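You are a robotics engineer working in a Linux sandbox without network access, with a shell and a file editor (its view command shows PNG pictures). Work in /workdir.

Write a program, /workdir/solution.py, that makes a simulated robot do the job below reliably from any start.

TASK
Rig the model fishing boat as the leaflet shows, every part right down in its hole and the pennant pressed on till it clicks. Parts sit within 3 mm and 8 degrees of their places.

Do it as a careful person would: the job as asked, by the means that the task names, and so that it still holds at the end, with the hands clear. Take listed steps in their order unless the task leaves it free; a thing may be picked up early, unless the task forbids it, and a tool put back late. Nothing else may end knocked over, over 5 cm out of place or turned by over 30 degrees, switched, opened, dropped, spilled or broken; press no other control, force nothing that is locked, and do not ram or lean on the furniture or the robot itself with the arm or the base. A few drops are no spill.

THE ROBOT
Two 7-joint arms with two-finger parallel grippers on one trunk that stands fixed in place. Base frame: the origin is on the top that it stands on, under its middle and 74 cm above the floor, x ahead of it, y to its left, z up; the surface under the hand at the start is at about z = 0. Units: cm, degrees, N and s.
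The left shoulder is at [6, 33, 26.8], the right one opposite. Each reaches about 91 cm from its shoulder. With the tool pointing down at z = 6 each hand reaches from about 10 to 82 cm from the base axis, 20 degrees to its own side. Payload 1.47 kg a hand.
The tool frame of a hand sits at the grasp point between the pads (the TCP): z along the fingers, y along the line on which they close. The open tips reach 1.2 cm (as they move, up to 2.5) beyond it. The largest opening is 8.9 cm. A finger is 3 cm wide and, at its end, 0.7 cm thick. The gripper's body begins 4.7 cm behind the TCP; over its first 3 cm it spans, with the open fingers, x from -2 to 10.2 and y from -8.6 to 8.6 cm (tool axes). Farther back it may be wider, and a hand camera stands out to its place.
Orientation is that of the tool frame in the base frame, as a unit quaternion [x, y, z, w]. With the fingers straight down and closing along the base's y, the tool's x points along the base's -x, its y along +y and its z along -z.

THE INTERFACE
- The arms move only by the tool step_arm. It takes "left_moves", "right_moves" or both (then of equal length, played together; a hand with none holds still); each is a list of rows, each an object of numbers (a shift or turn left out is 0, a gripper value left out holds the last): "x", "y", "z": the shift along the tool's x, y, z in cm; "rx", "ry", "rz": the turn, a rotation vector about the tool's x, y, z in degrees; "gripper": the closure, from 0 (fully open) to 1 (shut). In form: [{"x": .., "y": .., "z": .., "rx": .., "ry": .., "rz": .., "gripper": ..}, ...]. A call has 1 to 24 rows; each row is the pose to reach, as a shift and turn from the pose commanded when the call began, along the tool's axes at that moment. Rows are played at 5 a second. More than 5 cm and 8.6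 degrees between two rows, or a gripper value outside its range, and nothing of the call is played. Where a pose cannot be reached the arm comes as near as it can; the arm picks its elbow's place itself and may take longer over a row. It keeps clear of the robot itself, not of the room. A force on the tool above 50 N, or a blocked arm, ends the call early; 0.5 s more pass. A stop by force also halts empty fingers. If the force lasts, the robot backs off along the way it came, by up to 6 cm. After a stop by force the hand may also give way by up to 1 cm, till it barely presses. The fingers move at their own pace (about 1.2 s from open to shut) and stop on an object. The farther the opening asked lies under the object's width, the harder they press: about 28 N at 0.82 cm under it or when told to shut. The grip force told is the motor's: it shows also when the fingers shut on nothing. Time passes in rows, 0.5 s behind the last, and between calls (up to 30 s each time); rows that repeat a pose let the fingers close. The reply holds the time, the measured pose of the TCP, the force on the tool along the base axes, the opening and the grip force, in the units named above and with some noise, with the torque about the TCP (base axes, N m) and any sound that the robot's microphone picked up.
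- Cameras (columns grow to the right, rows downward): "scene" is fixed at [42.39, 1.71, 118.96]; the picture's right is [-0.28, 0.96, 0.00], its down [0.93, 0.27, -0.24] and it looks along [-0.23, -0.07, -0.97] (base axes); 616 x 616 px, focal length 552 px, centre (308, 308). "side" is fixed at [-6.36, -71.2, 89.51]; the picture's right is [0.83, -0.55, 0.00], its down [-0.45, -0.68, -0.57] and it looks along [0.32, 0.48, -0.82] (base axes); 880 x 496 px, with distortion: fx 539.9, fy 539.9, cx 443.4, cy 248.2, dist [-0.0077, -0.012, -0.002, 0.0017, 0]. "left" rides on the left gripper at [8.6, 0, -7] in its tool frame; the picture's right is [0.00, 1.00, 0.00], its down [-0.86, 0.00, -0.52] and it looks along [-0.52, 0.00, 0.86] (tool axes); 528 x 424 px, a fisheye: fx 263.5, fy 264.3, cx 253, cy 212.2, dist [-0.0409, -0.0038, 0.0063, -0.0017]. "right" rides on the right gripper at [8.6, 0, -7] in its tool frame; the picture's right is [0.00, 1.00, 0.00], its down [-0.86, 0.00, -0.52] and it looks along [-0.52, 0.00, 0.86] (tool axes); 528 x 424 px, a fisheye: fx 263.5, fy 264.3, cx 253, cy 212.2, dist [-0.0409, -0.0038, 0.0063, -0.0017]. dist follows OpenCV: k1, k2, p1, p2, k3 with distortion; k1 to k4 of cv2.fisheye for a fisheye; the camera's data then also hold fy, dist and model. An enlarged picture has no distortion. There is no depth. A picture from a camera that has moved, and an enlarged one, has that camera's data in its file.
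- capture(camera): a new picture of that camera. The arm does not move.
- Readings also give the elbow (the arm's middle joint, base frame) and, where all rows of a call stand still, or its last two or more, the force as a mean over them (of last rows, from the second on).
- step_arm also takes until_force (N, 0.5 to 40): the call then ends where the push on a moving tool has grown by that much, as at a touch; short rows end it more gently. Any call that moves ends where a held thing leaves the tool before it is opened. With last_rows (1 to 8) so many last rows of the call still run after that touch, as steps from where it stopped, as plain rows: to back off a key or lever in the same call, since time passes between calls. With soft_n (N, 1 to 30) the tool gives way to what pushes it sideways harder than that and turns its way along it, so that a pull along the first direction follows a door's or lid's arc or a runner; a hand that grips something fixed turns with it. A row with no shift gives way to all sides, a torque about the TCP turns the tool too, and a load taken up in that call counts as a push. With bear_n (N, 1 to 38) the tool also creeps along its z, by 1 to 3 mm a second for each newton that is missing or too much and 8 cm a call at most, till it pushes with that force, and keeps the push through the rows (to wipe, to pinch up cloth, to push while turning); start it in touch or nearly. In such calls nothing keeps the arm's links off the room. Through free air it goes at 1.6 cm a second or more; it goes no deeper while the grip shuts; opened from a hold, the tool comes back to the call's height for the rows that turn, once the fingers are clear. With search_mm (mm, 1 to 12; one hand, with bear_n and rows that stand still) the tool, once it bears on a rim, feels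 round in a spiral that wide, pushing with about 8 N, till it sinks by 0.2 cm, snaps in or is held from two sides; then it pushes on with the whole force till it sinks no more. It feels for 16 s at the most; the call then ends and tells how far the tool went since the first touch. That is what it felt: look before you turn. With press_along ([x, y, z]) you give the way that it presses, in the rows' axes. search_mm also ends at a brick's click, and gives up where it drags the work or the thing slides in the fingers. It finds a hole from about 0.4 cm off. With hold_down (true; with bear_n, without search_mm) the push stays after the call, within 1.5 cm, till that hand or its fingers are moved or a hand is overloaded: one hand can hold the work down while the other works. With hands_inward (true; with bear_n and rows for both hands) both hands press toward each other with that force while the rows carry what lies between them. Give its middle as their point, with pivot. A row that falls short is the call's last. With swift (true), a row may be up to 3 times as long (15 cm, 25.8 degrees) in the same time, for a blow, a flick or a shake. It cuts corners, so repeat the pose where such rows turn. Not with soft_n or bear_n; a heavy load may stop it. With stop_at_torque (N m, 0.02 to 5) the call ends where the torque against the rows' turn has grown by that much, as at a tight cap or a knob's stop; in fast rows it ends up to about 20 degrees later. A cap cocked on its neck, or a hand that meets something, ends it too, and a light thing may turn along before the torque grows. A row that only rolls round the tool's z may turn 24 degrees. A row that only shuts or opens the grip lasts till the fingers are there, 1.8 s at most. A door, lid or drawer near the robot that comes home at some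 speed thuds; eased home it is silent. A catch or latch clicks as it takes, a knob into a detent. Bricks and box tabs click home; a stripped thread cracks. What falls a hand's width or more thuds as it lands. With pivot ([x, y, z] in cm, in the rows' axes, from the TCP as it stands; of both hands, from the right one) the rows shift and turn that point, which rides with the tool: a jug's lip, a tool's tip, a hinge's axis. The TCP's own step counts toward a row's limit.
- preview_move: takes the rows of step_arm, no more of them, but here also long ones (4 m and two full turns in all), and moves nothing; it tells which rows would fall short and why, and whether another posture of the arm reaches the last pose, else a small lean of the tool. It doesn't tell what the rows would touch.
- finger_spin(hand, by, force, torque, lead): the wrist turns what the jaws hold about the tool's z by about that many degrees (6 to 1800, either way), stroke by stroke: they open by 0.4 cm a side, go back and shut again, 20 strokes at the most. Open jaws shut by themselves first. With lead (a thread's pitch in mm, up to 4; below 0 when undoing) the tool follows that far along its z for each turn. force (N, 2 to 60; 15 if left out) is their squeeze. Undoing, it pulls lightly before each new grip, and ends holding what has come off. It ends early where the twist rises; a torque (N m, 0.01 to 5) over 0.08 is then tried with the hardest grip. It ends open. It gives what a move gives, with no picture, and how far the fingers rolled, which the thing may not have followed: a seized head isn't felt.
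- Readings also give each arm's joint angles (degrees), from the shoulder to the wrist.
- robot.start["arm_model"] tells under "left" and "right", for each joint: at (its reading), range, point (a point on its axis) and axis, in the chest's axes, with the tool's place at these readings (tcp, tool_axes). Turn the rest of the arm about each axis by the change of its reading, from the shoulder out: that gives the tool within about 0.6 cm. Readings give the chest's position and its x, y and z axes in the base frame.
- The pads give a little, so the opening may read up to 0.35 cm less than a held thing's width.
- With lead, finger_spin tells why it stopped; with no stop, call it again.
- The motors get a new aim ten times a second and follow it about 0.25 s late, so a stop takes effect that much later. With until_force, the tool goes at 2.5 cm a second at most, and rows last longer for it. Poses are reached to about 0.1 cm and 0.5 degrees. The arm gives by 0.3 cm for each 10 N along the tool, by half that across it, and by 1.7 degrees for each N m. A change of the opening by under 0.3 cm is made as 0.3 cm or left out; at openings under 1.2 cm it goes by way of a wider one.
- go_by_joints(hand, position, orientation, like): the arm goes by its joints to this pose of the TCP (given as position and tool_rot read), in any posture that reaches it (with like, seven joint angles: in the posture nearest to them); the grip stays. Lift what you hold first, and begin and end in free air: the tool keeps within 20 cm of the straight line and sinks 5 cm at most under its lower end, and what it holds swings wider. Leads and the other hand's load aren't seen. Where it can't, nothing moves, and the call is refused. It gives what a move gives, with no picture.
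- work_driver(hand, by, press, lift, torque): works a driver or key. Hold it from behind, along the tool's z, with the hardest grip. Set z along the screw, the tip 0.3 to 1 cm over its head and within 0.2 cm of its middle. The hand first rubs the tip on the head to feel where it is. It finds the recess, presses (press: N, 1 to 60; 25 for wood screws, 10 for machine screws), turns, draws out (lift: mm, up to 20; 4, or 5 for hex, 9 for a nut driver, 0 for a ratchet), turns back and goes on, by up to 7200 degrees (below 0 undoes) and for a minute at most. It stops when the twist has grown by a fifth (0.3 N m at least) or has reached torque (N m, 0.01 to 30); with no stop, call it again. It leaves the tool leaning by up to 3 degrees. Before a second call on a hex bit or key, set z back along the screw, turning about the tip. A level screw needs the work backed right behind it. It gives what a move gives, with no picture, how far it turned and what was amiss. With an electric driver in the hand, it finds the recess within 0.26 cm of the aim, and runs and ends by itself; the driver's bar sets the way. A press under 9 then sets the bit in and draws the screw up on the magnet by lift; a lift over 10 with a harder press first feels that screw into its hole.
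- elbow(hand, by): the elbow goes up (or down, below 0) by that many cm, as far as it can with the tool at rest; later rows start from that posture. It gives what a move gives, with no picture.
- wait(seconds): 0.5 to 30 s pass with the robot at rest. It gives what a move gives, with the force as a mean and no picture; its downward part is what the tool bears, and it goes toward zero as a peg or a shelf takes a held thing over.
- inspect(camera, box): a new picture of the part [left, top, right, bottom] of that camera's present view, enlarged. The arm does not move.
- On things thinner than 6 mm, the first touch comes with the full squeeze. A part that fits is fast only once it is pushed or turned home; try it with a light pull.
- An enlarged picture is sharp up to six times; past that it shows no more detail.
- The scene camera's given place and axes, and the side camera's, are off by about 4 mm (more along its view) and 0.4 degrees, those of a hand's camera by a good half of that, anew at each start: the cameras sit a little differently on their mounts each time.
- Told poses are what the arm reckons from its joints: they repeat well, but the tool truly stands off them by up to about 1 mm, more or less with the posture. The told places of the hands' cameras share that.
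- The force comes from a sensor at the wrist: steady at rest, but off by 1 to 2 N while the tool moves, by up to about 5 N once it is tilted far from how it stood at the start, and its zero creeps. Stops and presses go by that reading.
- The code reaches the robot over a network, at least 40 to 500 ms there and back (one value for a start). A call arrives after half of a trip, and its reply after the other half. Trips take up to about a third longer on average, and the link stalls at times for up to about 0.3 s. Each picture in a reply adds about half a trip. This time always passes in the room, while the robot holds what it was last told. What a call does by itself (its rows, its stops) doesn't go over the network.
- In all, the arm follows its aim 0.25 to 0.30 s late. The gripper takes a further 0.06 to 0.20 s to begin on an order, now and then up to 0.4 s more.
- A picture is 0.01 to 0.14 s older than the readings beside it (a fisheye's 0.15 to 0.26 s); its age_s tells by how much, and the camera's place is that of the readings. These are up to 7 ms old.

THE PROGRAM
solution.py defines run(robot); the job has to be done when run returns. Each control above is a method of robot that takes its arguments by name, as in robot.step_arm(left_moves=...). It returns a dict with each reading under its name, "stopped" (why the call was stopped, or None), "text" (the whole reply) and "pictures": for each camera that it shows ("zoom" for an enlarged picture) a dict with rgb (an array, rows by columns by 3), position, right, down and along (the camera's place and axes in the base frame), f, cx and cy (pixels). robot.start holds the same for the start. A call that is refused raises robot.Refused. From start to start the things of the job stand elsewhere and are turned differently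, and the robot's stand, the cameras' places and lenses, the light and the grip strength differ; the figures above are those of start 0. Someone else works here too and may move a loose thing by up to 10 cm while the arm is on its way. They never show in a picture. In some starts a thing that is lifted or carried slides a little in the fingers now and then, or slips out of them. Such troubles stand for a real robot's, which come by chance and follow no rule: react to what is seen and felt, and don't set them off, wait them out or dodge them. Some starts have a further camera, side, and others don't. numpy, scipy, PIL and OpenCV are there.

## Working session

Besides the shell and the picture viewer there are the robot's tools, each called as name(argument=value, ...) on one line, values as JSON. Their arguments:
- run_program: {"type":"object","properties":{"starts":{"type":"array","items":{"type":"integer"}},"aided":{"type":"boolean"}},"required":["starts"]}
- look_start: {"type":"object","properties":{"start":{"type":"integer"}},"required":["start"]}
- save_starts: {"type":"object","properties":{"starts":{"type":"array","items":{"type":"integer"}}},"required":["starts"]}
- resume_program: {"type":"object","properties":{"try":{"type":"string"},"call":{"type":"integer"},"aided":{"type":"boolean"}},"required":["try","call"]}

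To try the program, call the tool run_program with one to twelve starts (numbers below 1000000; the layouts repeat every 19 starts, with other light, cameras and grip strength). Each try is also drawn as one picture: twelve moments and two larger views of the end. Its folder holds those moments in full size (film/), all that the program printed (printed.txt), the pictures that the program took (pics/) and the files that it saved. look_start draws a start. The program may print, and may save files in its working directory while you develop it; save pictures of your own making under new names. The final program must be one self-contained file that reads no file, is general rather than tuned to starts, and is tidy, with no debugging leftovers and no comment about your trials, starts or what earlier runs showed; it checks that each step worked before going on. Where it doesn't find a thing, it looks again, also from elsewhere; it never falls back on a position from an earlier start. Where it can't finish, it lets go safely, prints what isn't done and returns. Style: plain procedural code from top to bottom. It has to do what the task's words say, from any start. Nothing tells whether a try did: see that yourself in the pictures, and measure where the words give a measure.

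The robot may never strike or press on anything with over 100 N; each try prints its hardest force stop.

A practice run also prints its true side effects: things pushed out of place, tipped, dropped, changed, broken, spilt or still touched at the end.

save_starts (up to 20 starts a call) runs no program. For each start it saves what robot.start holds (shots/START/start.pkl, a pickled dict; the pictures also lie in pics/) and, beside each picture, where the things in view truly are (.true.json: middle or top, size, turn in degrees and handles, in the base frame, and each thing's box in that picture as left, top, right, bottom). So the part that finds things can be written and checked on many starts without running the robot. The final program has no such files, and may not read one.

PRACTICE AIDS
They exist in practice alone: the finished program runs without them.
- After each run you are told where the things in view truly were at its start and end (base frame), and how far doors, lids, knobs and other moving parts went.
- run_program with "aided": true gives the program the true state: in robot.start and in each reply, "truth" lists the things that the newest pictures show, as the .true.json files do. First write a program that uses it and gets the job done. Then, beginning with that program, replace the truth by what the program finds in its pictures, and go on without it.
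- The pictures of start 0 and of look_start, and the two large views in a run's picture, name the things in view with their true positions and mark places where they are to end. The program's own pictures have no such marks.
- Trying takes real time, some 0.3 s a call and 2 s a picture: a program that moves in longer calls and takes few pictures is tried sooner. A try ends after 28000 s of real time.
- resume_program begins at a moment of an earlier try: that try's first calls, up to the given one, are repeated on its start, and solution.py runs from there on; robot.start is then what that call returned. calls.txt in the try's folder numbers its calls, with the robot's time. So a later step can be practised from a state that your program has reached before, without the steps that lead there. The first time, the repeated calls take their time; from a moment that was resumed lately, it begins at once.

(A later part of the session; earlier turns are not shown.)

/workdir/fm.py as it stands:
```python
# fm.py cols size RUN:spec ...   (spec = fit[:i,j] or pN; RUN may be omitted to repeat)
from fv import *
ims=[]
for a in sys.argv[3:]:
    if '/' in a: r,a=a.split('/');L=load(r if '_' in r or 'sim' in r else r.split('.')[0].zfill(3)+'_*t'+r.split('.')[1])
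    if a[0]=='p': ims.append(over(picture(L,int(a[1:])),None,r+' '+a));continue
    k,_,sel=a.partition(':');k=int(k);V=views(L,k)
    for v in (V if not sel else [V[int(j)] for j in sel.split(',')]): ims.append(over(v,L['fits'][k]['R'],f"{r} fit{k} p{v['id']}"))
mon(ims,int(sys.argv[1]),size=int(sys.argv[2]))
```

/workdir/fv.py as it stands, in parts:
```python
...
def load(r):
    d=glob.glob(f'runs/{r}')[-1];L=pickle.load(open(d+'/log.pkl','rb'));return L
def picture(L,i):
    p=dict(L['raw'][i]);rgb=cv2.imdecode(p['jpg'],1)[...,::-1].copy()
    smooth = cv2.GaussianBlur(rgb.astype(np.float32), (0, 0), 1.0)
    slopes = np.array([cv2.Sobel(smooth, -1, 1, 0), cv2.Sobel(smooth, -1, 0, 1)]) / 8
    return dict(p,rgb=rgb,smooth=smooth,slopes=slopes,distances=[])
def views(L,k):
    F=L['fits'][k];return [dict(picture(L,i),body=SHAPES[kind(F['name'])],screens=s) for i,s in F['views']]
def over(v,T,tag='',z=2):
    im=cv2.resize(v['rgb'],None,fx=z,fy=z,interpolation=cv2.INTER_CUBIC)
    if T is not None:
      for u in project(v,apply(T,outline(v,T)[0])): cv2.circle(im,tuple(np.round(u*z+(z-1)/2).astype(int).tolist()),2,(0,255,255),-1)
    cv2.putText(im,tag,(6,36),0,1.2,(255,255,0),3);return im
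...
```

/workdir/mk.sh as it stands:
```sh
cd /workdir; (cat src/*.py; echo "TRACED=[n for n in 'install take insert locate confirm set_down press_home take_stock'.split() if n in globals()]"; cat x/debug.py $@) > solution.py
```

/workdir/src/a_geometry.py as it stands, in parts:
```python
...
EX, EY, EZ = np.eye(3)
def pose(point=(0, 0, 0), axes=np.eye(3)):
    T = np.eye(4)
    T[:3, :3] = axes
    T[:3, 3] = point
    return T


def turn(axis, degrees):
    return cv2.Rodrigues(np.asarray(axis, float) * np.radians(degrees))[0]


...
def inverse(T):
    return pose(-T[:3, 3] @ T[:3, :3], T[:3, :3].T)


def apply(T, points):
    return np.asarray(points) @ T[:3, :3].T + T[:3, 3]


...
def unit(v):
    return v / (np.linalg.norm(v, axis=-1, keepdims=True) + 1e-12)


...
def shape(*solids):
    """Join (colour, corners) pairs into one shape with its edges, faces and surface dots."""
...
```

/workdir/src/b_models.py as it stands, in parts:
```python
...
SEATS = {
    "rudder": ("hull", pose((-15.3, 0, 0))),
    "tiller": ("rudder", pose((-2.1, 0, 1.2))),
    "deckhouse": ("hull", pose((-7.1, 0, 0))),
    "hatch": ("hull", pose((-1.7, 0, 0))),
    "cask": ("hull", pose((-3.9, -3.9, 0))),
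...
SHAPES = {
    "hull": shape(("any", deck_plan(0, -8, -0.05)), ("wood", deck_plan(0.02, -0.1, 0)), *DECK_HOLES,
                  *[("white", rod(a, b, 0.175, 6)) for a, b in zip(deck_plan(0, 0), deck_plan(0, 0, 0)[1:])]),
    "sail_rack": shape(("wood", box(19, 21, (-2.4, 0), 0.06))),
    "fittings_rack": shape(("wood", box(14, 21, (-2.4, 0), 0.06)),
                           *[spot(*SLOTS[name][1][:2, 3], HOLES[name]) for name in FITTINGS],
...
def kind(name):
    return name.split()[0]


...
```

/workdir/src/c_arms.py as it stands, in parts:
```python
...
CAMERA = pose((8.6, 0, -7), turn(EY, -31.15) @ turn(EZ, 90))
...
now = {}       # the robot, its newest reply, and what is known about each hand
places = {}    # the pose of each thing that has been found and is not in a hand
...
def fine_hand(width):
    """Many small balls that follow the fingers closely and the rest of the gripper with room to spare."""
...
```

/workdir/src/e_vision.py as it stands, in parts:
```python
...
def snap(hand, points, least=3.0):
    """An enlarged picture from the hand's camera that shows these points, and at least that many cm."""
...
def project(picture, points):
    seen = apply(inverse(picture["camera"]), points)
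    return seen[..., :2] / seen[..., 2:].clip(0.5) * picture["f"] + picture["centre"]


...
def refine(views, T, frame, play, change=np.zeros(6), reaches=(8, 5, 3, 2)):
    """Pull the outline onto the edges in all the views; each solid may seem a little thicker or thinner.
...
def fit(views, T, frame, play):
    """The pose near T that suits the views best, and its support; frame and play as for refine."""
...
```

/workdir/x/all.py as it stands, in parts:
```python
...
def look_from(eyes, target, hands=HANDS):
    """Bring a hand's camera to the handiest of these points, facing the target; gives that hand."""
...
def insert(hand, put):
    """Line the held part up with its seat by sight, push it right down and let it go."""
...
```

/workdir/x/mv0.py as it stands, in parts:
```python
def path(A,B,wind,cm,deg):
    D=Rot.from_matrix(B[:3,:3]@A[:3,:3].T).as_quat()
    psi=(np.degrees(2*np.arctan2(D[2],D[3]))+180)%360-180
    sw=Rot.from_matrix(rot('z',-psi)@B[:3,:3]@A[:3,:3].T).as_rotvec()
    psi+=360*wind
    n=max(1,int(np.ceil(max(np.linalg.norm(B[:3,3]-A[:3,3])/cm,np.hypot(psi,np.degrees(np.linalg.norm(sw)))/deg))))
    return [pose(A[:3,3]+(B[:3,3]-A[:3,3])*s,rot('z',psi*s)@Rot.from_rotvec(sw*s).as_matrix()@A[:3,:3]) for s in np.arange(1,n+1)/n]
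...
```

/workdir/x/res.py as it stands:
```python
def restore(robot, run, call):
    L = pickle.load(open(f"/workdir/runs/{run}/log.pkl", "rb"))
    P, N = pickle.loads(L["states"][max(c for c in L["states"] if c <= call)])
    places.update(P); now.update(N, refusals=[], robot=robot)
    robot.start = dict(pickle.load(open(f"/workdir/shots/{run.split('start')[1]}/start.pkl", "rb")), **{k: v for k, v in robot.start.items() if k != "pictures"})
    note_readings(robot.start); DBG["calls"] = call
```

```bash
cd /workdir && sed -n '/install jib/,/met something/p' runs/020_start1/printed.txt | sed "s/{'until_force'/{/; s/stopped in row//; s/ (left hand)//" | cut -c1-110; python3 fm.py 3 520 20.1/135:0 136:0 138:0 140:0,1 142:1
```

```text
> install jib [776s]
  PLAN jib left 0.9 lean 15 15 w 0.2 tcp [-0.22  0.    7.41] x [ 0.97 -0.    0.26] to [41.24 30.29  7.99]
> take jib [776s]
  #315 t633 step l [30.27, 27.26, 33.16] F[0.7, 0.0, 0.1] w1.99   
  #316 t637 go_b l [29.01, 59.23, 21.38] F[-0.3, 0.1, -0.8] w1.99   
  fit129 jib p[124] sup 0.80 d [ 0.13  0.   -0.  ] r [0.3 0.5 0.3]
  #318 t644 step l [27.53, 56.93, 9.94] F[-0.2, 0.7, 4.2] w1.99 {: 6}  
  fit130 jib p[124, 125] sup 0.75 d [0.15 0.06 0.  ] r [0.6 0.5 0.6]
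  #320 t646 step l [27.47, 56.86, 9.93] F[0.9, 2.6, 5.8] w1.99 {: 6}  
  #321 t647 step l [27.52, 56.81, 9.94] F[0.8, 1.6, 6.5] w0.24   
  #322 t652 step l [27.39, 56.73, 20.1] F[-0.3, 0.3, -0.8] w0.24 {: 20}  
> insert left [798s]
  #323 t656 go_b l [41.03, 30.25, 30.39] F[0.5, 0.0, 0.3] w0.24   
  fit131 jib p[126, 127] sup 0.77 d [ 0.05 -0.01  0.02] r [0.  0.7 0. ]
  fit132 jib p[126, 127] sup 0.82 d [-0.02  0.    0.16] r [0. 0. 0.]
  fit133 hull p[128] sup 0.91 d [ 0.05  0.02 -0.01] r [ 0. -0.  0.]
  #327 t665 step l [41.13, 30.16, 18.57] F[0.2, 0.1, -0.2] w0.24 {: 6}  
  fit134 jib p[129, 130] sup 0.74 d [ 0.05 -0.    0.02] r [-0.   0.6 -0.1]
  fit135 jib p[129, 130] sup 0.78 d [-0.03 -0.    0.18] r [-0.   0.1 -0. ]
  fit136 hull p[128, 131] sup 0.92 d [-0.    0.02 -0.01] r [ 0.  -0.   0.1]
  #331 t669 step l [41.1, 30.18, 17.42] F[1.3, -0.1, 0.0] w0.19 {: 6}  
  #332 t670 step l [41.05, 30.19, 17.56] F[2.2, -0.2, -0.5] w0.24 {: 6}  
  #333 t671 step l [41.03, 30.2, 17.54] F[2.5, -0.3, 1.3] w0.24 {: 6}  
  #334 t673 step l [41.01, 30.22, 16.93] F[2.8, 0.1, -1.0] w0.24 {: 4}  7: FORCE 
  OFF 4 [ 0.07 -0.03] [ 0.05 -0.01  1.52] [ 0.2 -0.5  0.2]
  #335 t675 step l [40.92, 30.25, 18.76] F[0.8, -0.1, -0.2] w0.24 {: 6}  
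  fit137 jib p[132, 133] sup 0.75 d [ 0.08 -0.01  0.01] r [-0.1  0.9 -0.2]
  fit138 jib p[132, 133] sup 0.78 d [-0.02  0.    0.17] r [-0.   0.1 -0. ]
  fit139 hull p[128, 134] sup 0.75 d [ 0.04  0.   -0.01] r [ 0. -0.  0.]
  #339 t679 step l [40.97, 30.23, 17.38] F[0.4, -0.1, 0.4] w0.24 {: 6}  
  #340 t680 step l [40.9, 30.27, 17.6] F[1.5, 0.0, 0.2] w0.24 {: 6}  
  #341 t684 step l [40.97, 30.29, 16.23] F[1.2, 0.1, 1.5] w0.24 {: 4}  16: FORCE 
  OFF 4 [ 0.02 -0.04] [ 0.08 -0.04  0.83] [-0.1 -0.  -0.1]
  #342 t686 step l [40.96, 30.3, 16.23] F[2.9, -0.7, 1.0] w0.24 {: 10}  7: FORCE 
  OFF 10 [ 0.08 -0.04] [ 0.08 -0.02  0.83] [-0.1 -0.1 -0.1]
  #343 t688 step l [40.83, 30.35, 18.71] F[0.4, -0.3, 0.2] w0.24 {: 6}  
  fit140 jib p[135, 136] sup 0.76 d [-0.06  0.   -0.01] r [-0.  -0.8 -0.1]
  fit141 jib p[135, 136] sup 0.77 d [-0.02  0.    0.04] r [ 0.  -0.2 -0. ]
  fit142 hull p[128, 137] sup 0.67 d [ 0.16 -0.02  0.  ] r [-0.   0.   0.2]
  #347 t692 step l [41.2, 30.31, 17.95] F[0.7, -0.4, 0.7] w0.19 {: 6}  3: FORCE 
Trouble: the left hand has met something.
```

View /workdir/v/a.png

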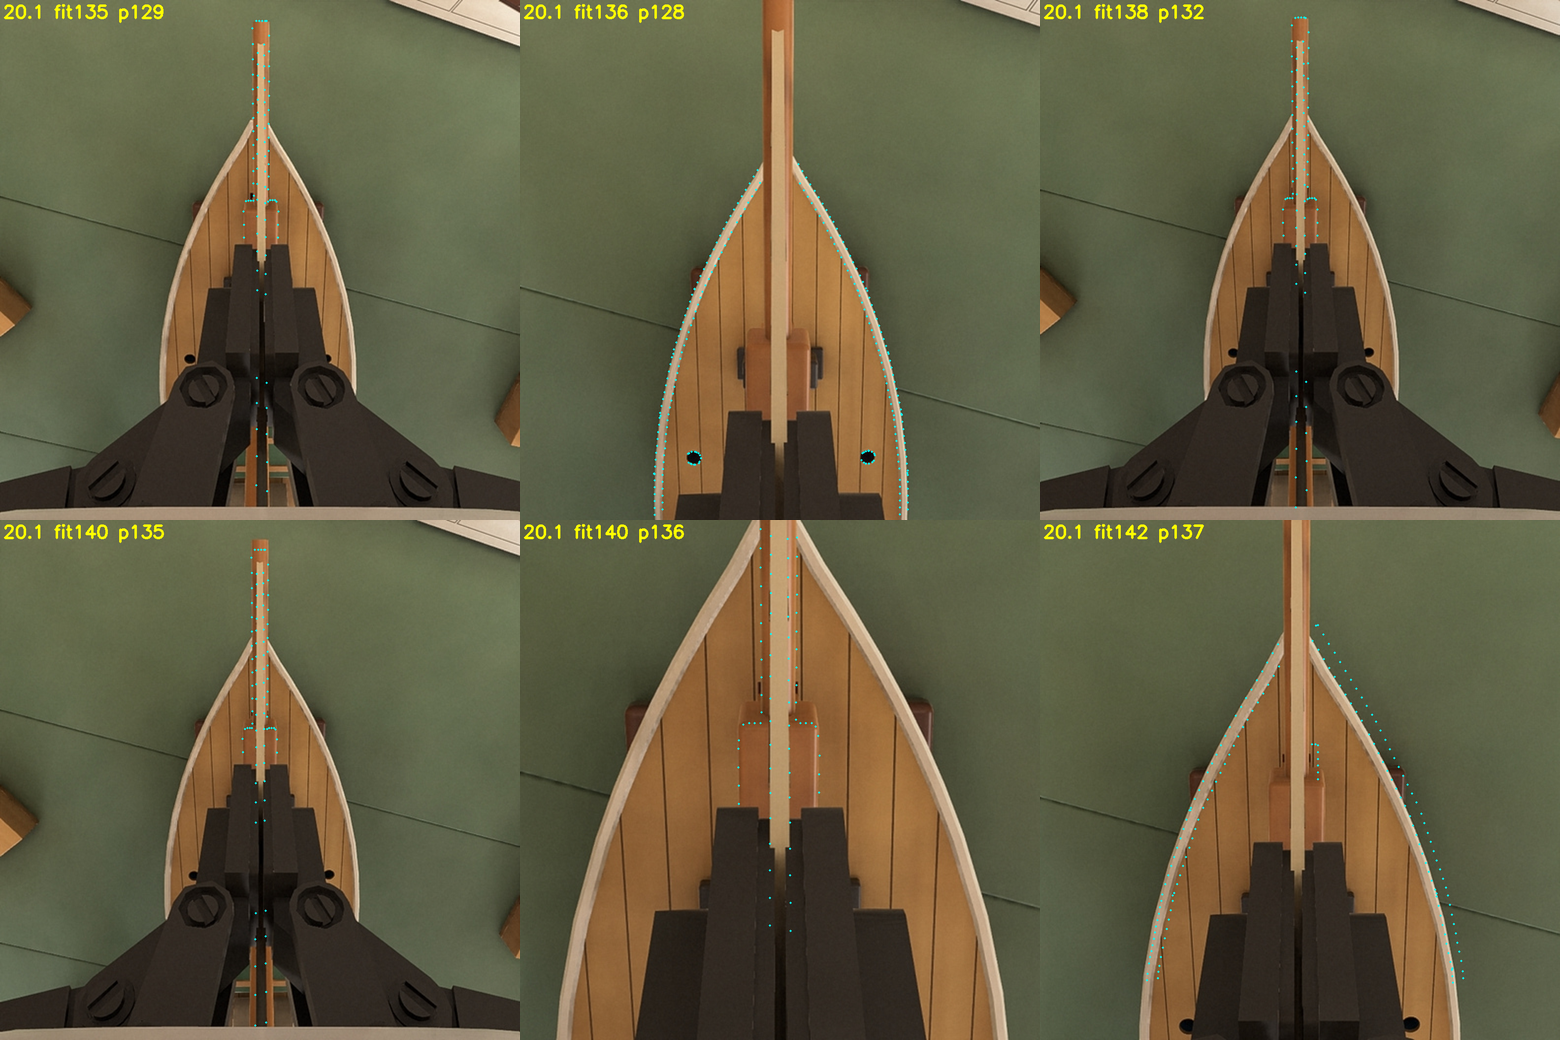

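```bash
cd /workdir && sed -i 's/now.update(N, refusals=\[\], robot=robot)/now.update(N, robot=robot)/' x/res.py && ls shots/1/ && cat > x/exp5.py <<'E'
def _run(robot):
    restore(robot, "020_start1", 341)
    t = apply(now["left"]["tool"], (0, 0, -9))
    H = places["hull"]
    for d in ((0,-30,4),):
        look_from([t + H[:3,:3] @ np.array(d)], t, ["right"])
        p = snap("right", t, 36)
        im = cv2.resize(p["rgb"], None, fx=2, fy=2)
        for b in fine_hand(now["left"]["width"]):
            c = apply(now["left"]["tool"], b[:3]); r = b[3] * p["f"] / np.linalg.norm(c - p["camera"][:3, 3])
            if b[3] > 1.5 and b[1] >= 0: cv2.circle(im, tuple(np.int32(project(p, c) * 2).tolist()), int(2 * r), (0, 255, 255), 1)
        cv2.imwrite("side.png", im[..., ::-1])
E
sh mk.sh x/res.py x/exp5.py
```

```text
pics
start.pkl
```

resume_program(try="020_start1", call=341)

```text
start 1: the program ran to its end; ended at 694 s after 5 calls; force stops 0; side effects: boat bowsprit is still touched; picture: runs/021_start1/film.png
truly, at the start (base frame, cm): model boat hull middle [29.8, 26.9, 4.0], turned 16.0 degrees; red mainsail middle [30.8, 52.1, 11.1], turned -126.0 degrees; white jib middle [26.7, 55.9, 8.8], turned -126.0 degrees; yellow mizzen sail middle [20.5, 56.6, 8.2], turned -126.0 degrees; fishing pole middle [21.4, 67.4, 9.8], turned -126.0 degrees; fishing pole middle [25.9, 64.1, 9.8], turned -126.0 degrees; deckhouse middle [43.7, 9.5, 1.7], turned 140.0 degrees; hatch cover middle [39.9, 12.3, 1.2], turned 12.0 degrees; windlass middle [45.5, -12.2, 1.6], turned 41.0 degrees; little cask middle [18.1, -15.6, 1.8], turned -63.0 degrees; rudder middle [15.2, 58.8, 5.1], turned -126.0 degrees; tiller middle [30.5, 2.3, 3.1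], turned -88.0 degrees; blue pennant middle [30.7, -4.7, 3.4], turned -88.0 degrees; fittings rack middle [37.6, -1.0, 1.7], turned -88.0 degrees; sail rack middle [24.4, 57.8, 1.2], turned -126.0 degrees; leaflet middle [63.6, 22.2, 13.3], turned -91.0 degrees
truly, at the end (base frame, cm): model boat hull middle [45.0, 57.9, 4.0], turned 46.0 degrees; red mainsail middle [43.1, 56.1, 16.7], turned 46.0 degrees; white jib middle [24.8, 78.5, 42.6], turned 67.0 degrees; yellow mizzen sail middle [34.7, 47.4, 13.8], turned 46.0 degrees; fishing pole middle [21.2, 67.2, 9.8], turned -126.0 degrees; fishing pole middle [25.6, 63.9, 9.8], turned -126.0 degrees; deckhouse middle [40.0, 52.8, 8.7], turned -134.0 degrees; hatch cover middle [43.8, 56.6, 8.2], turned -134.0 degrees; windlass middle [63.7, 54.2, 0.7], turned -37.0 degrees; little cask middle [45.1, 52.4, 8.6], turned 180.0 degrees; rudder middle [32.9, 45.6, 6.0], turned 45.0 degrees; tiller middle [34.1, 46.9, 9.9], turned 49.0 degrees; blue pennant middle [30.7, -4.7, 3.4], turned -88.0 degrees; leaflet middle [63.6, 22.2, 13.3], turned -91.0 degrees; fittings rack middle [37.6, -1.0, 1.7], turned -88.0 degrees
```

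```bash
cd /workdir && sed -i 's/^def _run(robot):/go = travel\ndef _run(robot):\n    global PARKED/; s/^    H = places\["hull"\]/    H = places["hull"]; PARKED = now["left"]["posture"]/' x/exp5.py && sh mk.sh x/res.py x/exp5.py
```

```text
(no output)
```

resume_program(try="020_start1", call=341)

```text
start 1: the program ran to its end; ended at 689 s after 3 calls; force stops 0; side effects: boat bowsprit is still touched; picture: runs/022_start1/film.png
truly, at the start (base frame, cm): model boat hull middle [29.8, 26.9, 4.0], turned 16.0 degrees; red mainsail middle [30.8, 52.1, 11.1], turned -126.0 degrees; white jib middle [26.7, 55.9, 8.8], turned -126.0 degrees; yellow mizzen sail middle [20.5, 56.6, 8.2], turned -126.0 degrees; fishing pole middle [21.4, 67.4, 9.8], turned -126.0 degrees; fishing pole middle [25.9, 64.1, 9.8], turned -126.0 degrees; deckhouse middle [43.7, 9.5, 1.7], turned 140.0 degrees; hatch cover middle [39.9, 12.3, 1.2], turned 12.0 degrees; windlass middle [45.5, -12.2, 1.6], turned 41.0 degrees; little cask middle [18.1, -15.6, 1.8], turned -63.0 degrees; rudder middle [15.2, 58.8, 5.1], turned -126.0 degrees; tiller middle [30.5, 2.3, 3.1], turned -88.0 degrees; blue pennant middle [30.7, -4.7, 3.4], turned -88.0 degrees; fittings rack middle [37.6, -1.0, 1.7], turned -88.0 degrees; sail rack middle [24.4, 57.8, 1.2], turned -126.0 degrees; leaflet middle [63.6, 22.2, 13.3], turned -91.0 degrees
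truly, at the end (base frame, cm): model boat hull middle [29.6, 27.0, 4.0], turned 16.0 degrees; red mainsail middle [27.0, 26.3, 16.7], turned 16.0 degrees; white jib middle [42.2, 30.7, 14.4], turned 16.0 degrees; yellow mizzen sail middle [15.5, 22.9, 13.8], turned 16.0 degrees; fishing pole middle [21.2, 67.2, 9.8], turned -126.0 degrees; fishing pole middle [25.6, 63.9, 9.8], turned -126.0 degrees; deckhouse middle [22.8, 25.0, 8.7], turned -164.0 degrees; hatch cover middle [27.9, 26.5, 8.2], turned -163.0 degrees; windlass middle [37.1, 29.2, 8.4], turned -164.0 degrees; little cask middle [26.9, 22.1, 8.6], turned 138.0 degrees; rudder middle [13.0, 22.1, 6.0], turned 16.0 degrees; tiller middle [14.7, 22.6, 9.9], turned 16.0 degrees; blue pennant middle [30.7, -4.7, 3.4], turned -88.0 degrees; leaflet middle [63.6, 22.2, 13.3], turned -91.0 degrees; fittings rack middle [37.6, -1.0, 1.7], turned -88.0 degrees; sail rack middle [24.1, 57.6, 1.2], turned -126.0 degrees
```

View /workdir/runs/022_start1/side.png

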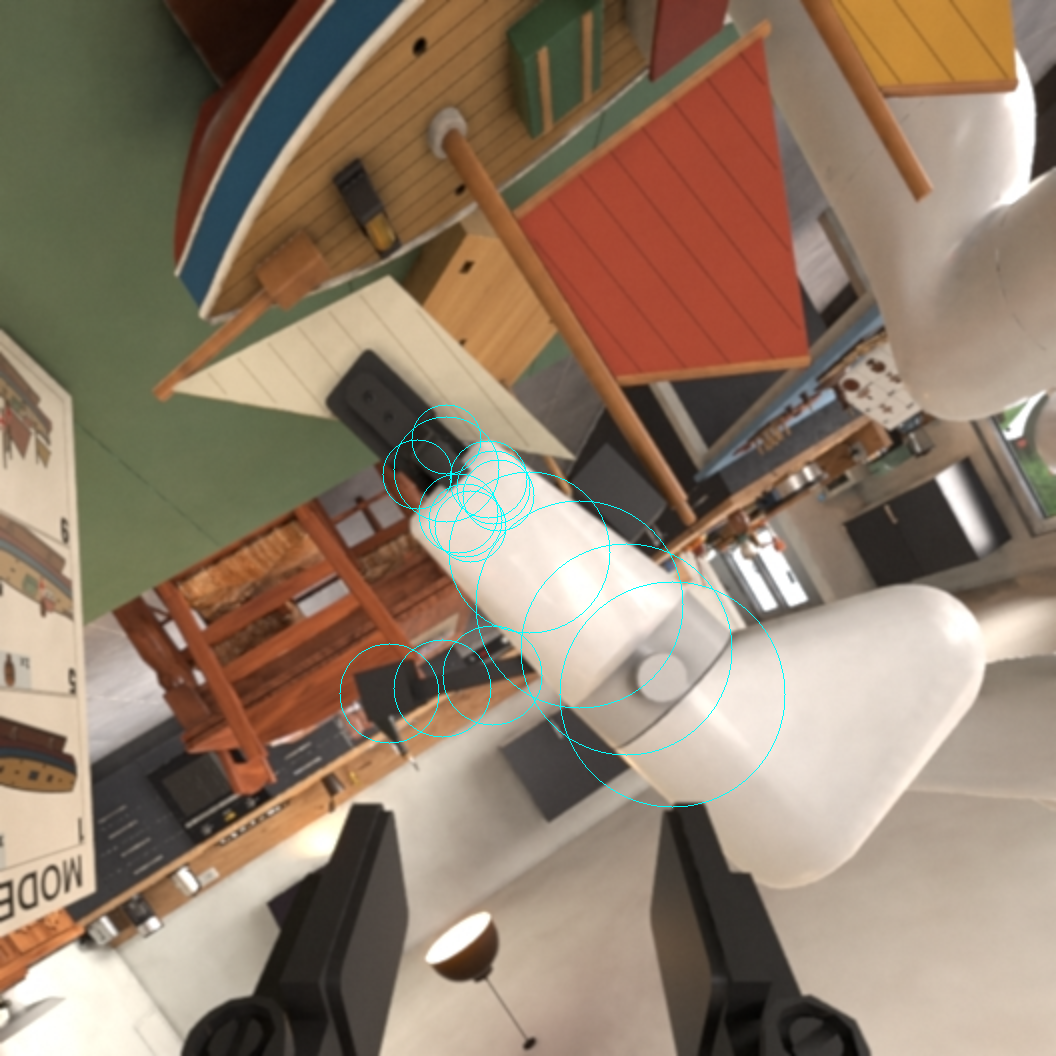

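```bash
cd /workdir && grep 'fit[0-9]* ' runs/020_start4/printed.txt | sed -n '1,7p;26,30p' | cut -c1-90; grep 'fit\(5[4-9]\|6[89]\|7[0-2]\) ' runs/020_start1/printed.txt | cut -c1-90;  python3 fm.py 3 520 20.4/26 27:1 68 20.1/68 69:1 20.7/133:0
```

```text
  fit0 rudder p[11] sup 0.89 d [ 0.06  0.08 -0.  ] r [ 0.4  0.5 -0.3]
  fit1 rudder p[11, 12] sup 0.89 d [ 0.06  0.08 -0.  ] r [ 0.4  0.5 -0.3]
  fit2 rudder p[13] sup 0.79 d [0.04 0.04 0.06] r [-0.3 -0.2 -0.4]
  fit3 rudder p[13] sup 0.90 d [-0.1  -0.01  0.12] r [0.  0.4 0.1]
  fit4 hull p[14] sup 0.94 d [-0.03 -0.06 -0.11] r [-0.1  0.  -0.1]
  fit5 rudder p[15] sup 0.80 d [0.03 0.03 0.06] r [-0.3 -0.3 -0.2]
  fit6 rudder p[15] sup 0.87 d [-0.13 -0.02  0.16] r [0.1 0.5 0.2]
  fit25 hull p[14, 28] sup 0.93 d [ 0.01 -0.02 -0.15] r [-0.1  0.  -0. ]
  fit26 rudder p[29] sup 0.79 d [0.02 0.02 0.05] r [-0.6  0.1 -0. ]
  fit27 rudder p[29] sup 0.88 d [-0.12 -0.01  0.14] r [ 0.   0.6 -0.1]
  fit28 hull p[14, 30] sup 0.93 d [ 0.    0.   -0.14] r [-0.1  0.  -0. ]
  fit29 rudder p[31] sup 0.81 d [0.03 0.03 0.05] r [-0.6  0.1  0. ]
  fit54 cask p[64] sup 0.80 d [ 0.02 -0.   -0.02] r [ 0.1 -0.1  0. ]
  fit55 hull p[63, 65] sup 0.85 d [ 0.   0.  -0.1] r [-0.   0.  -0.1]
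  fit56 cask p[66] sup 0.81 d [0.06 0.01 0.01] r [ 0.1 -0.1  0.2]
  fit57 cask p[66] sup 0.82 d [ 0.03 -0.   -0.03] r [ 0.1 -0.1  0.2]
  fit58 hull p[63, 67] sup 0.84 d [-0.  -0.  -0.1] r [-0.  0.  0.]
  fit59 cask p[68] sup 0.81 d [0.07 0.01 0.01] r [0.2 0.  0.3]
  fit68 cask p[74] sup 0.81 d [0.07 0.01 0.01] r [ 0.1 -0.   0.4]
  fit69 cask p[74] sup 0.82 d [ 0.03 -0.   -0.03] r [ 0.1 -0.1  0.3]
  fit70 hull p[63, 75] sup 0.85 d [-0.01  0.01 -0.09] r [-0.  0. -0.]
  fit71 cask p[76] sup 0.82 d [0.06 0.02 0.01] r [0.  0.3 0.1]
  fit72 cask p[76] sup 0.81 d [ 0.03 -0.   -0.03] r [0.1 0.2 0. ]Traceback (most recent call last):
  File "/workdir/fm.py", line 8, in <module>
    for v in (V if not sel else [V[int(j)] for j in sel.split(',')]): ims.append(over(v,L['fits'][k]['R'],f"{r} fit{k} p{v['id']}"))
                                 ~^^^^^^^^
IndexError: list index out of range
```

View /workdir/v/a.png

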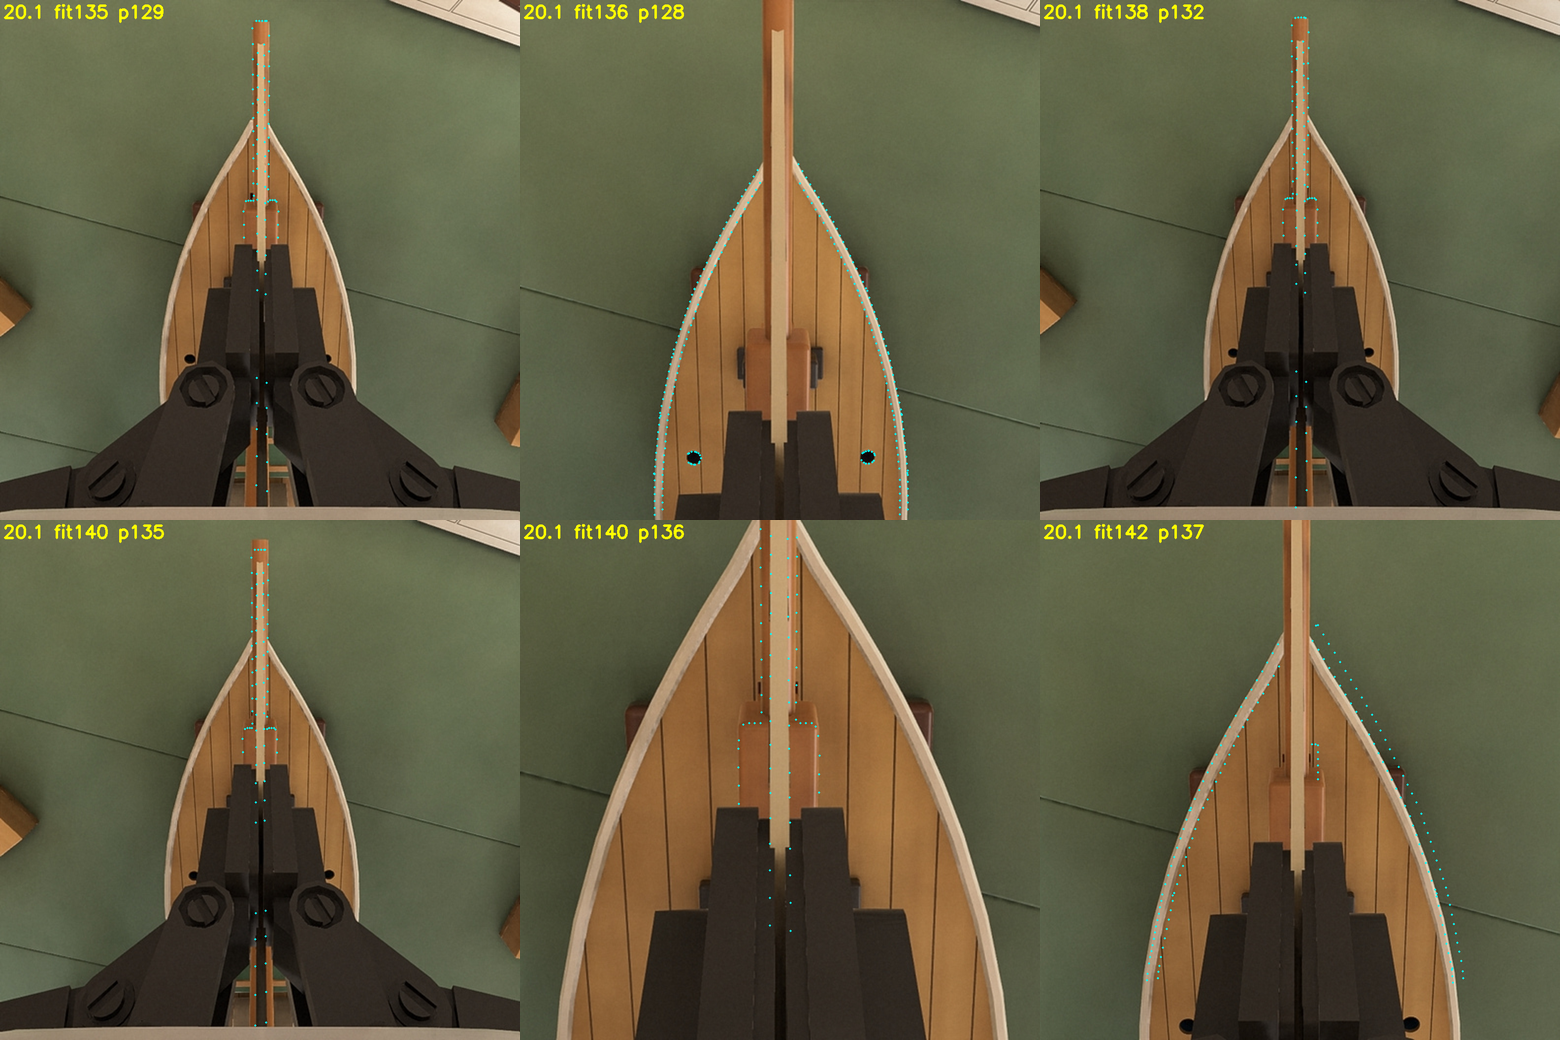

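```bash
cd /workdir && cat > bm.py <<'E'
# benchmark of insertions: residual of (hold, seat) estimates at the seated tool pose
from fv import *
import re
cv2.setNumThreads(1)
def episodes(runs):
  for r in runs:
   for d in sorted(glob.glob(f'runs/{r}')):
    L=pickle.load(open(d+'/log.pkl','rb'));F=L['fits'];k=0;last=None
    for l in open(d+'/printed.txt'):
        m=re.match(r'  fit(\d+)',l)
        if m:k=int(m[1])
        if l.startswith('  OFF'):last=k
        if l.startswith('  SEAT') and 'True' in l and last:
            h=max(j for j in range(last) if abs(F[j]['play'][0]-.08)<1e-9)
            yield dict(L=L,name=F[h]['name'],tag=f'{int(d[5:8])}.{d[14:]}/{h},{last}',h=h,s=last,tool=L['raw'][F[last+1]['views'][0][0]]['tool']);last=None
def biased(V,b):return [dict(v,camera=v['camera']@pose((0,0,-b))) for v in V]
def resid(e,b=0,hp=(.08,.06,.05,.01,.015,.03),sz=.03,last=True):
    L=e['L'];Fh,Fs=L['fits'][e['h']],L['fits'][e['s']]
    if 'V' not in e:e['V']=views(L,e['h']),views(L,e['s'])
    Vh,Vs=biased(e['V'][0],b),biased(e['V'][1],b)
    T,s=fit(Vh,Fh['T'],Fh['frame'],hp);hold=inverse(Vh[-1]['tool'])@T
    pl=np.array(Fs['play']);pl[2]=sz;H,s2=fit(Vs,Fs['T'],Fs['frame'],pl)
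    if last:H=refine(Vs[-1:],H,Fs['frame'],(.06,.06,.01,.001,.001,.002))[0]
    on,seat=SEATS[e['name']];seat=H@(SEATS['rudder'][1]@pose(axes=turn(EY,-2.4)) if on=='rudder' else np.eye(4))@seat
    d=(e['tool']@hold-seat)[:3,3];way=unit((Vs[-1]['camera']-seat)[:3,3]*(1,1,0))
    return np.array([d@way,d@np.cross(EZ,way),d[2],H[2,3]-8,(T-Fh['T'])[:3,3]@Vh[-1]['camera'][:3,2],s,s2])
if __name__=='__main__':
    E=list(episodes(sys.argv[1].split(',')))
    for o in sys.argv[2:]:
        R=np.array([resid(e,**eval(f'dict({o.strip("!")})')) for e in E])
        if '!' in o:
            for e,r in zip(E,R):print(e['tag'],e['name'],r)
        print(o,'mean',R.mean(0),'sd',R.std(0).round(3)[:5].tolist())
E
python3 bm.py '020*' 'b=0' 'b=.12' 'b=0,hp=(.2,.06,.2,.01,.015,.03),sz=.2!' > /tmp/a.txt & python3 bm.py '020*' 'b=.12,hp=(.05,.04,.02,.006,.008,.02),sz=.01' 'b=.12,last=False' 'b=.2' ; wait; cat /tmp/a.txt
```

```text
b=.12,hp=(.05,.04,.02,.006,.008,.02),sz=.01 mean [-0.04  0.02  0.01  0.01 -0.    0.8   0.85] sd [0.082, 0.04, 0.106, 0.035, 0.021]
b=.12,last=False mean [-0.06  0.02 -0.    0.02 -0.    0.82  0.87] sd [0.077, 0.039, 0.1, 0.064, 0.036]
b=.2 mean [-0.07  0.02 -0.02  0.06 -0.02  0.82  0.87] sd [0.079, 0.032, 0.109, 0.068, 0.033]
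b=0 mean [-0.01  0.03  0.05 -0.05  0.01  0.84  0.87] sd [0.086, 0.041, 0.109, 0.071, 0.039]
b=.12 mean [-0.05  0.02 -0.    0.02 -0.    0.82  0.87] sd [0.08, 0.035, 0.102, 0.069, 0.036]
20.1/4,5 rudder [-0.06  0.03 -0.   -0.08  0.1   0.93  0.96]
20.1/14,15 tiller [ 0.03 -0.01 -0.04 -0.11  0.15  0.87  0.89]
20.1/28,30 deckhouse [-0.02  0.    0.2  -0.03  0.08  0.86  0.59]
20.1/40,42 hatch [-0.03  0.02  0.14 -0.24  0.34  0.8   0.9 ]
20.1/68,70 cask [ 0.03 -0.02  0.25 -0.13 -0.05  0.81  0.83]
20.1/99,101 windlass [-0.04  0.04 -0.06 -0.1  -0.03  0.85  0.93]
20.1/110,112 mizzen [ 0.02  0.11  0.18 -0.14 -0.08  0.87  0.78]
20.1/122,123 mainsail [-0.09  0.02  0.04 -0.08 -0.01  0.87  0.83]
20.4/35,37 rudder [ 0.07 -0.03  0.05 -0.2   0.19  0.9   0.94]
20.4/47,49 tiller [-0.    0.    0.07 -0.05 -0.02  0.83  0.87]
20.7/14,15 rudder [-0.02  0.04  0.03  0.02  0.11  0.9   0.96]
20.7/23,24 tiller [-0.08  0.05  0.07  0.01 -0.11  0.92  0.93]
20.7/34,35 deckhouse [ 0.01  0.02 -0.01 -0.21  0.21  0.93  0.96]
20.7/53,55 hatch [-0.04 -0.   -0.02  0.04 -0.06  0.82  0.93]
20.7/66,73 cask [ 0.02  0.05  0.2  -0.08 -0.23  0.75  0.92]
20.7/88,90 windlass [-0.08  0.02 -0.1   0.01  0.05  0.86  0.95]
20.7/99,100 mizzen [-0.15  0.04  0.03  0.08 -0.07  0.86  0.68]
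20.7/111,113 mainsail [-0.06  0.01 -0.01  0.03 -0.04  0.78  0.86]
b=0,hp=(.2,.06,.2,.01,.015,.03),sz=.2! mean [-0.03  0.02  0.06 -0.07  0.03  0.86  0.87] sd [0.052, 0.032, 0.099, 0.09, 0.133]
```

```bash
cd /workdir && cat > x/c1.py <<'E'
import sys;sys.path.insert(0,'.')
from fv import *
def calviews(L,i0):
    V=[]
    for i in range(i0,i0+3):
        p=picture(L,i);solids=[(c,apply(inverse(p["tool"])@T,P)) for n,T in p["gripper"].items() for c,P in SHAPES[kind(n)]["solids"]]
        V.append(dict(p,camera=CAMERA,body=shape(*solids),screens={}))
    return V
if __name__=='__main__':
 ims=[]
 for d in sorted(glob.glob('runs/012*'))+sorted(glob.glob('runs/020*')):
  if not os.path.exists(d+'/log.pkl'):continue
  L=load(d[5:]);o=[]
  for i0 in (0,5):
    V=calviews(L,i0)
    R=[refine(V,np.eye(4),CAMERA,(.25,.25,.5,.004,.004,.004),np.r_[0,0,z,0,0,0],(60,40,25,15,8,5,3)) for z in (-1.5,0,1.5)]
    T,s=max(R,key=lambda r:r[1]);o+=[V[0].get('hand'),(inverse(CAMERA)@inverse(T)@CAMERA)[:3,3],round(s,2),[round(2*float((inverse(v['tool'])@v['gripper']['finger 1'])[1,3]),2) for v in V[:2]]]
    if d.endswith('020_start4'):ims+=[over(v,T) for v in V]
  print(d[5:],*o)
 mon(ims,3,size=520)
E
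python3 x/c1.py
```

```text
012_start0 right [0.17 0.11 0.57] 0.83 [2.03, 8.83] left [-0.06 -0.    0.31] 0.89 [2.03, 8.87]
012_start1 right [ 0.12 -0.05  0.25] 0.92 [1.97, 8.83] left [-0.05  0.04 -0.09] 0.87 [1.97, 8.87]
012_start12 right [ 0.12 -0.18  0.04] 0.89 [2.0, 8.87] left [-0.07 -0.24  0.19] 0.84 [2.03, 8.87]
012_start15 right [ 0.05 -0.18  0.  ] 0.9 [1.95, 8.87] left [0.04 0.25 0.22] 0.84 [1.95, 8.87]
012_start3 right [0.18 0.13 0.07] 0.92 [1.97, 8.87] left [-0.07 -0.1   0.33] 0.88 [1.97, 8.87]
012_start4 right [0.24 0.11 0.1 ] 0.85 [1.94, 8.87] left [ 0.06 -0.05 -0.19] 0.82 [1.94, 8.87]
012_start7 right [-0.11 -0.13  0.34] 0.86 [1.96, 8.87] left [-0.03  0.04  0.3 ] 0.86 [2.04, 8.87]
012_start9 right [-0.07 -0.22  0.33] 0.86 [1.98, 8.87] left [0.08 0.   0.08] 0.88 [2.01, 8.85]
020_start1 right [ 0.12 -0.05  0.25] 0.94 [1.97, 8.83] left [-0.05  0.04 -0.09] 0.88 [1.97, 8.87]
020_start4 right [0.23 0.11 0.1 ] 0.83 [1.94, 8.87] left [ 0.07 -0.04 -0.19] 0.84 [1.94, 8.87]
020_start7 right [-0.11 -0.12  0.34] 0.87 [1.96, 8.87] left [-0.03  0.04  0.3 ] 0.87 [2.04, 8.87]
```

```bash
cd /workdir && python3 bm.py '020*' 'b=.09,hp=(.2,.06,.2,.01,.015,.03),sz=.2' 'b=.09,hp=(.12,.06,.12,.01,.015,.03),sz=.1' 'b=.09,hp=(.2,.06,.2,.01,.015,.03),sz=.1,last=False' > /tmp/a.txt & python3 bm.py '020*' 'b=.0,hp=(.3,.06,.3,.01,.03,.03),sz=.1'  'b=0,hp=(.15,.1,.15,.02,.03,.03),sz=.1,last=False' 'b=0,hp=(.15,.1,.15,.02,.03,.03),sz=.1'; wait; cat /tmp/a.txt; python3 fm.py 3 520 20.4/68 20.7/133:0,1
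```

```text
b=.0,hp=(.3,.06,.3,.01,.03,.03),sz=.1 mean [-0.03  0.02  0.05 -0.07  0.03  0.85  0.87] sd [0.049, 0.033, 0.11, 0.086, 0.148]
b=0,hp=(.15,.1,.15,.02,.03,.03),sz=.1,last=False mean [-0.03  0.02  0.05 -0.07  0.04  0.85  0.87] sd [0.057, 0.039, 0.097, 0.085, 0.116]
b=0,hp=(.15,.1,.15,.02,.03,.03),sz=.1 mean [-0.03  0.02  0.05 -0.07  0.04  0.85  0.87] sd [0.055, 0.034, 0.096, 0.086, 0.116]
b=.09,hp=(.2,.06,.2,.01,.015,.03),sz=.2 mean [-0.03  0.02  0.05  0.01 -0.04  0.86  0.87] sd [0.051, 0.032, 0.097, 0.089, 0.127]
b=.09,hp=(.12,.06,.12,.01,.015,.03),sz=.1 mean [-0.05  0.02  0.02  0.01 -0.01  0.85  0.87] sd [0.06, 0.032, 0.084, 0.086, 0.106]
b=.09,hp=(.2,.06,.2,.01,.015,.03),sz=.1,last=False mean [-0.03  0.02  0.05  0.01 -0.04  0.86  0.87] sd [0.05, 0.036, 0.097, 0.085, 0.127]
```

View /workdir/v/a.png

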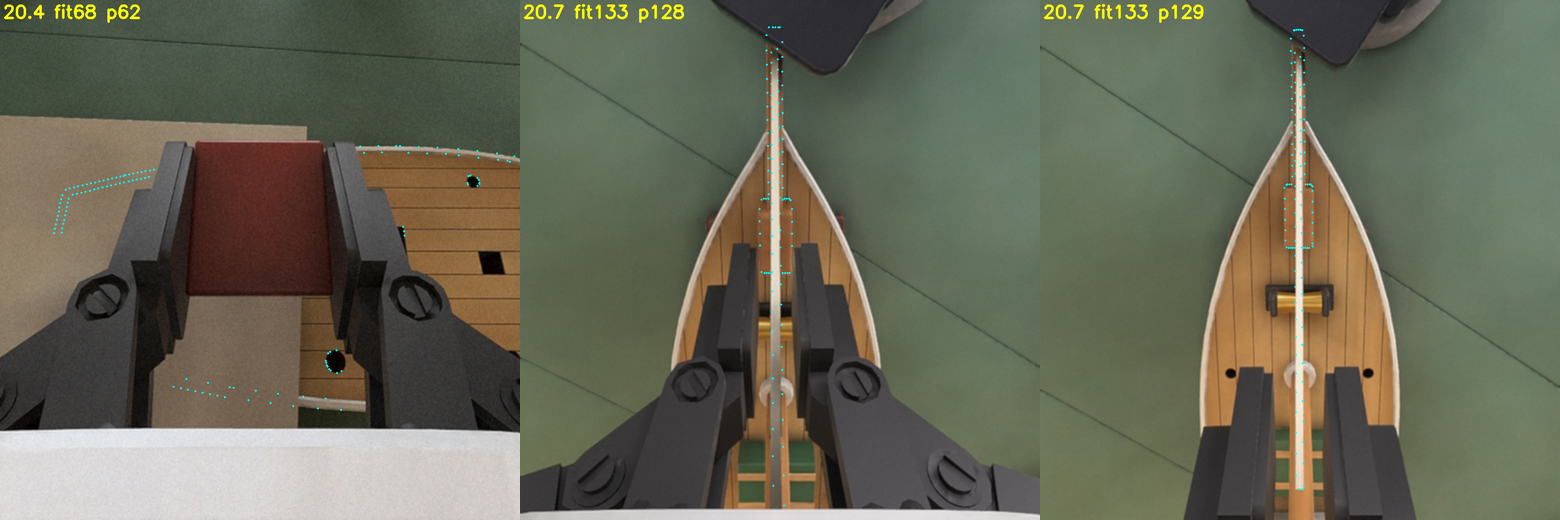

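```bash
cd /workdir && python3 fm.py 4 390 20.4/p49 p55 p61 p63 p64 p66 p68 p69 && sed -n '/install deckhouse/,/hull is not/p' runs/020_start4/printed.txt | grep '#' | cut -c1-100 | sed "s/{'until_force'/{/" | head -30
```

```text
  #138 t246 go_b l [41.86, -14.45, 26.57] F[0.3, -0.3, 0.3] w2.74   
  #142 t279 step r [24.74, -77.52, 44.64] F[-0.5, 0.0, 0.1] w5.4   
  #143 t282 go_b l [56.0, 49.65, 42.12] F[1.0, 0.4, 0.1] w2.74   
  #144 t284 go_b l [24.77, 77.49, 44.61] F[-0.1, -0.3, 0.4] w2.74   
  #145 t287 go_b r [46.86, -56.62, 31.19] F[-0.1, 0.1, -0.1] w5.4   
  #146 t289 go_b r [40.14, -18.49, 13.24] F[-0.7, -0.2, -0.1] w5.4   
  #148 t295 step r [40.15, -17.71, 2.5] F[-0.4, -0.3, -0.2] w5.4 {: 6}  
  #150 t298 step r [40.15, -17.72, 2.58] F[-0.4, -0.3, 0.2] w3.6   
  #151 t304 step r [40.16, -17.7, 16.07] F[-0.4, -0.3, -0.4] w3.6 {: 20}  
  #152 t308 go_b r [46.47, 15.97, 9.3] F[-0.2, 0.2, 0.3] w3.6   
  #154 t312 step r [46.4, 16.01, 4.34] F[0.3, 0.5, 0.2] w3.6 {: 6}  
  #155 t315 step r [46.46, 16.02, 3.11] F[0.0, 0.2, 0.7] w3.6 {: 3} stopped in row 16 (
  #156 t317 step r [46.46, 16.02, 3.11] F[0.0, 0.5, 0.7] w4.46   
  #157 t321 step r [42.14, 15.99, 9.29] F[0.2, 0.4, 0.6] w4.46 {: 20}  
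  #158 t323 go_b r [46.7, 8.64, 25.88] F[-0.5, -0.1, -0.2] w4.46   
  #163 t334 step l [24.77, 77.48, 44.6] F[0.0, -0.3, 0.2] w5.44   
  #164 t337 go_b r [59.91, -38.76, 38.11] F[-0.2, 0.3, 0.3] w4.46   
  #165 t339 go_b r [24.73, -77.49, 44.63] F[-0.2, -0.1, 0.0] w4.46   
  #166 t342 go_b l [52.04, 56.28, 31.68] F[0.1, -0.1, 0.2] w5.44   
  #167 t345 go_b l [51.88, 16.05, 8.78] F[-0.8, -0.9, 0.7] w5.44   
  #169 t349 step l [49.41, 16.03, 3.26] F[-0.7, -0.8, 0.8] w5.44 {: 6}  
  #171 t351 step l [49.06, 16.03, 3.15] F[-0.7, -1.1, 0.6] w5.44 {: 6}  
  #172 t353 step l [49.03, 15.96, 3.16] F[-0.3, 0.0, 3.0] w3.6   
  #173 t356 step l [48.97, 15.96, 9.07] F[-0.7, -0.9, 0.1] w3.6 {: 20}  
  #174 t359 go_b l [41.18, -0.95, 17.54] F[-0.6, -1.5, 0.7] w3.6   
  #175 t361 go_b l [33.06, -5.62, 18.57] F[-1.6, -2.2, 0.5] w3.6   
```

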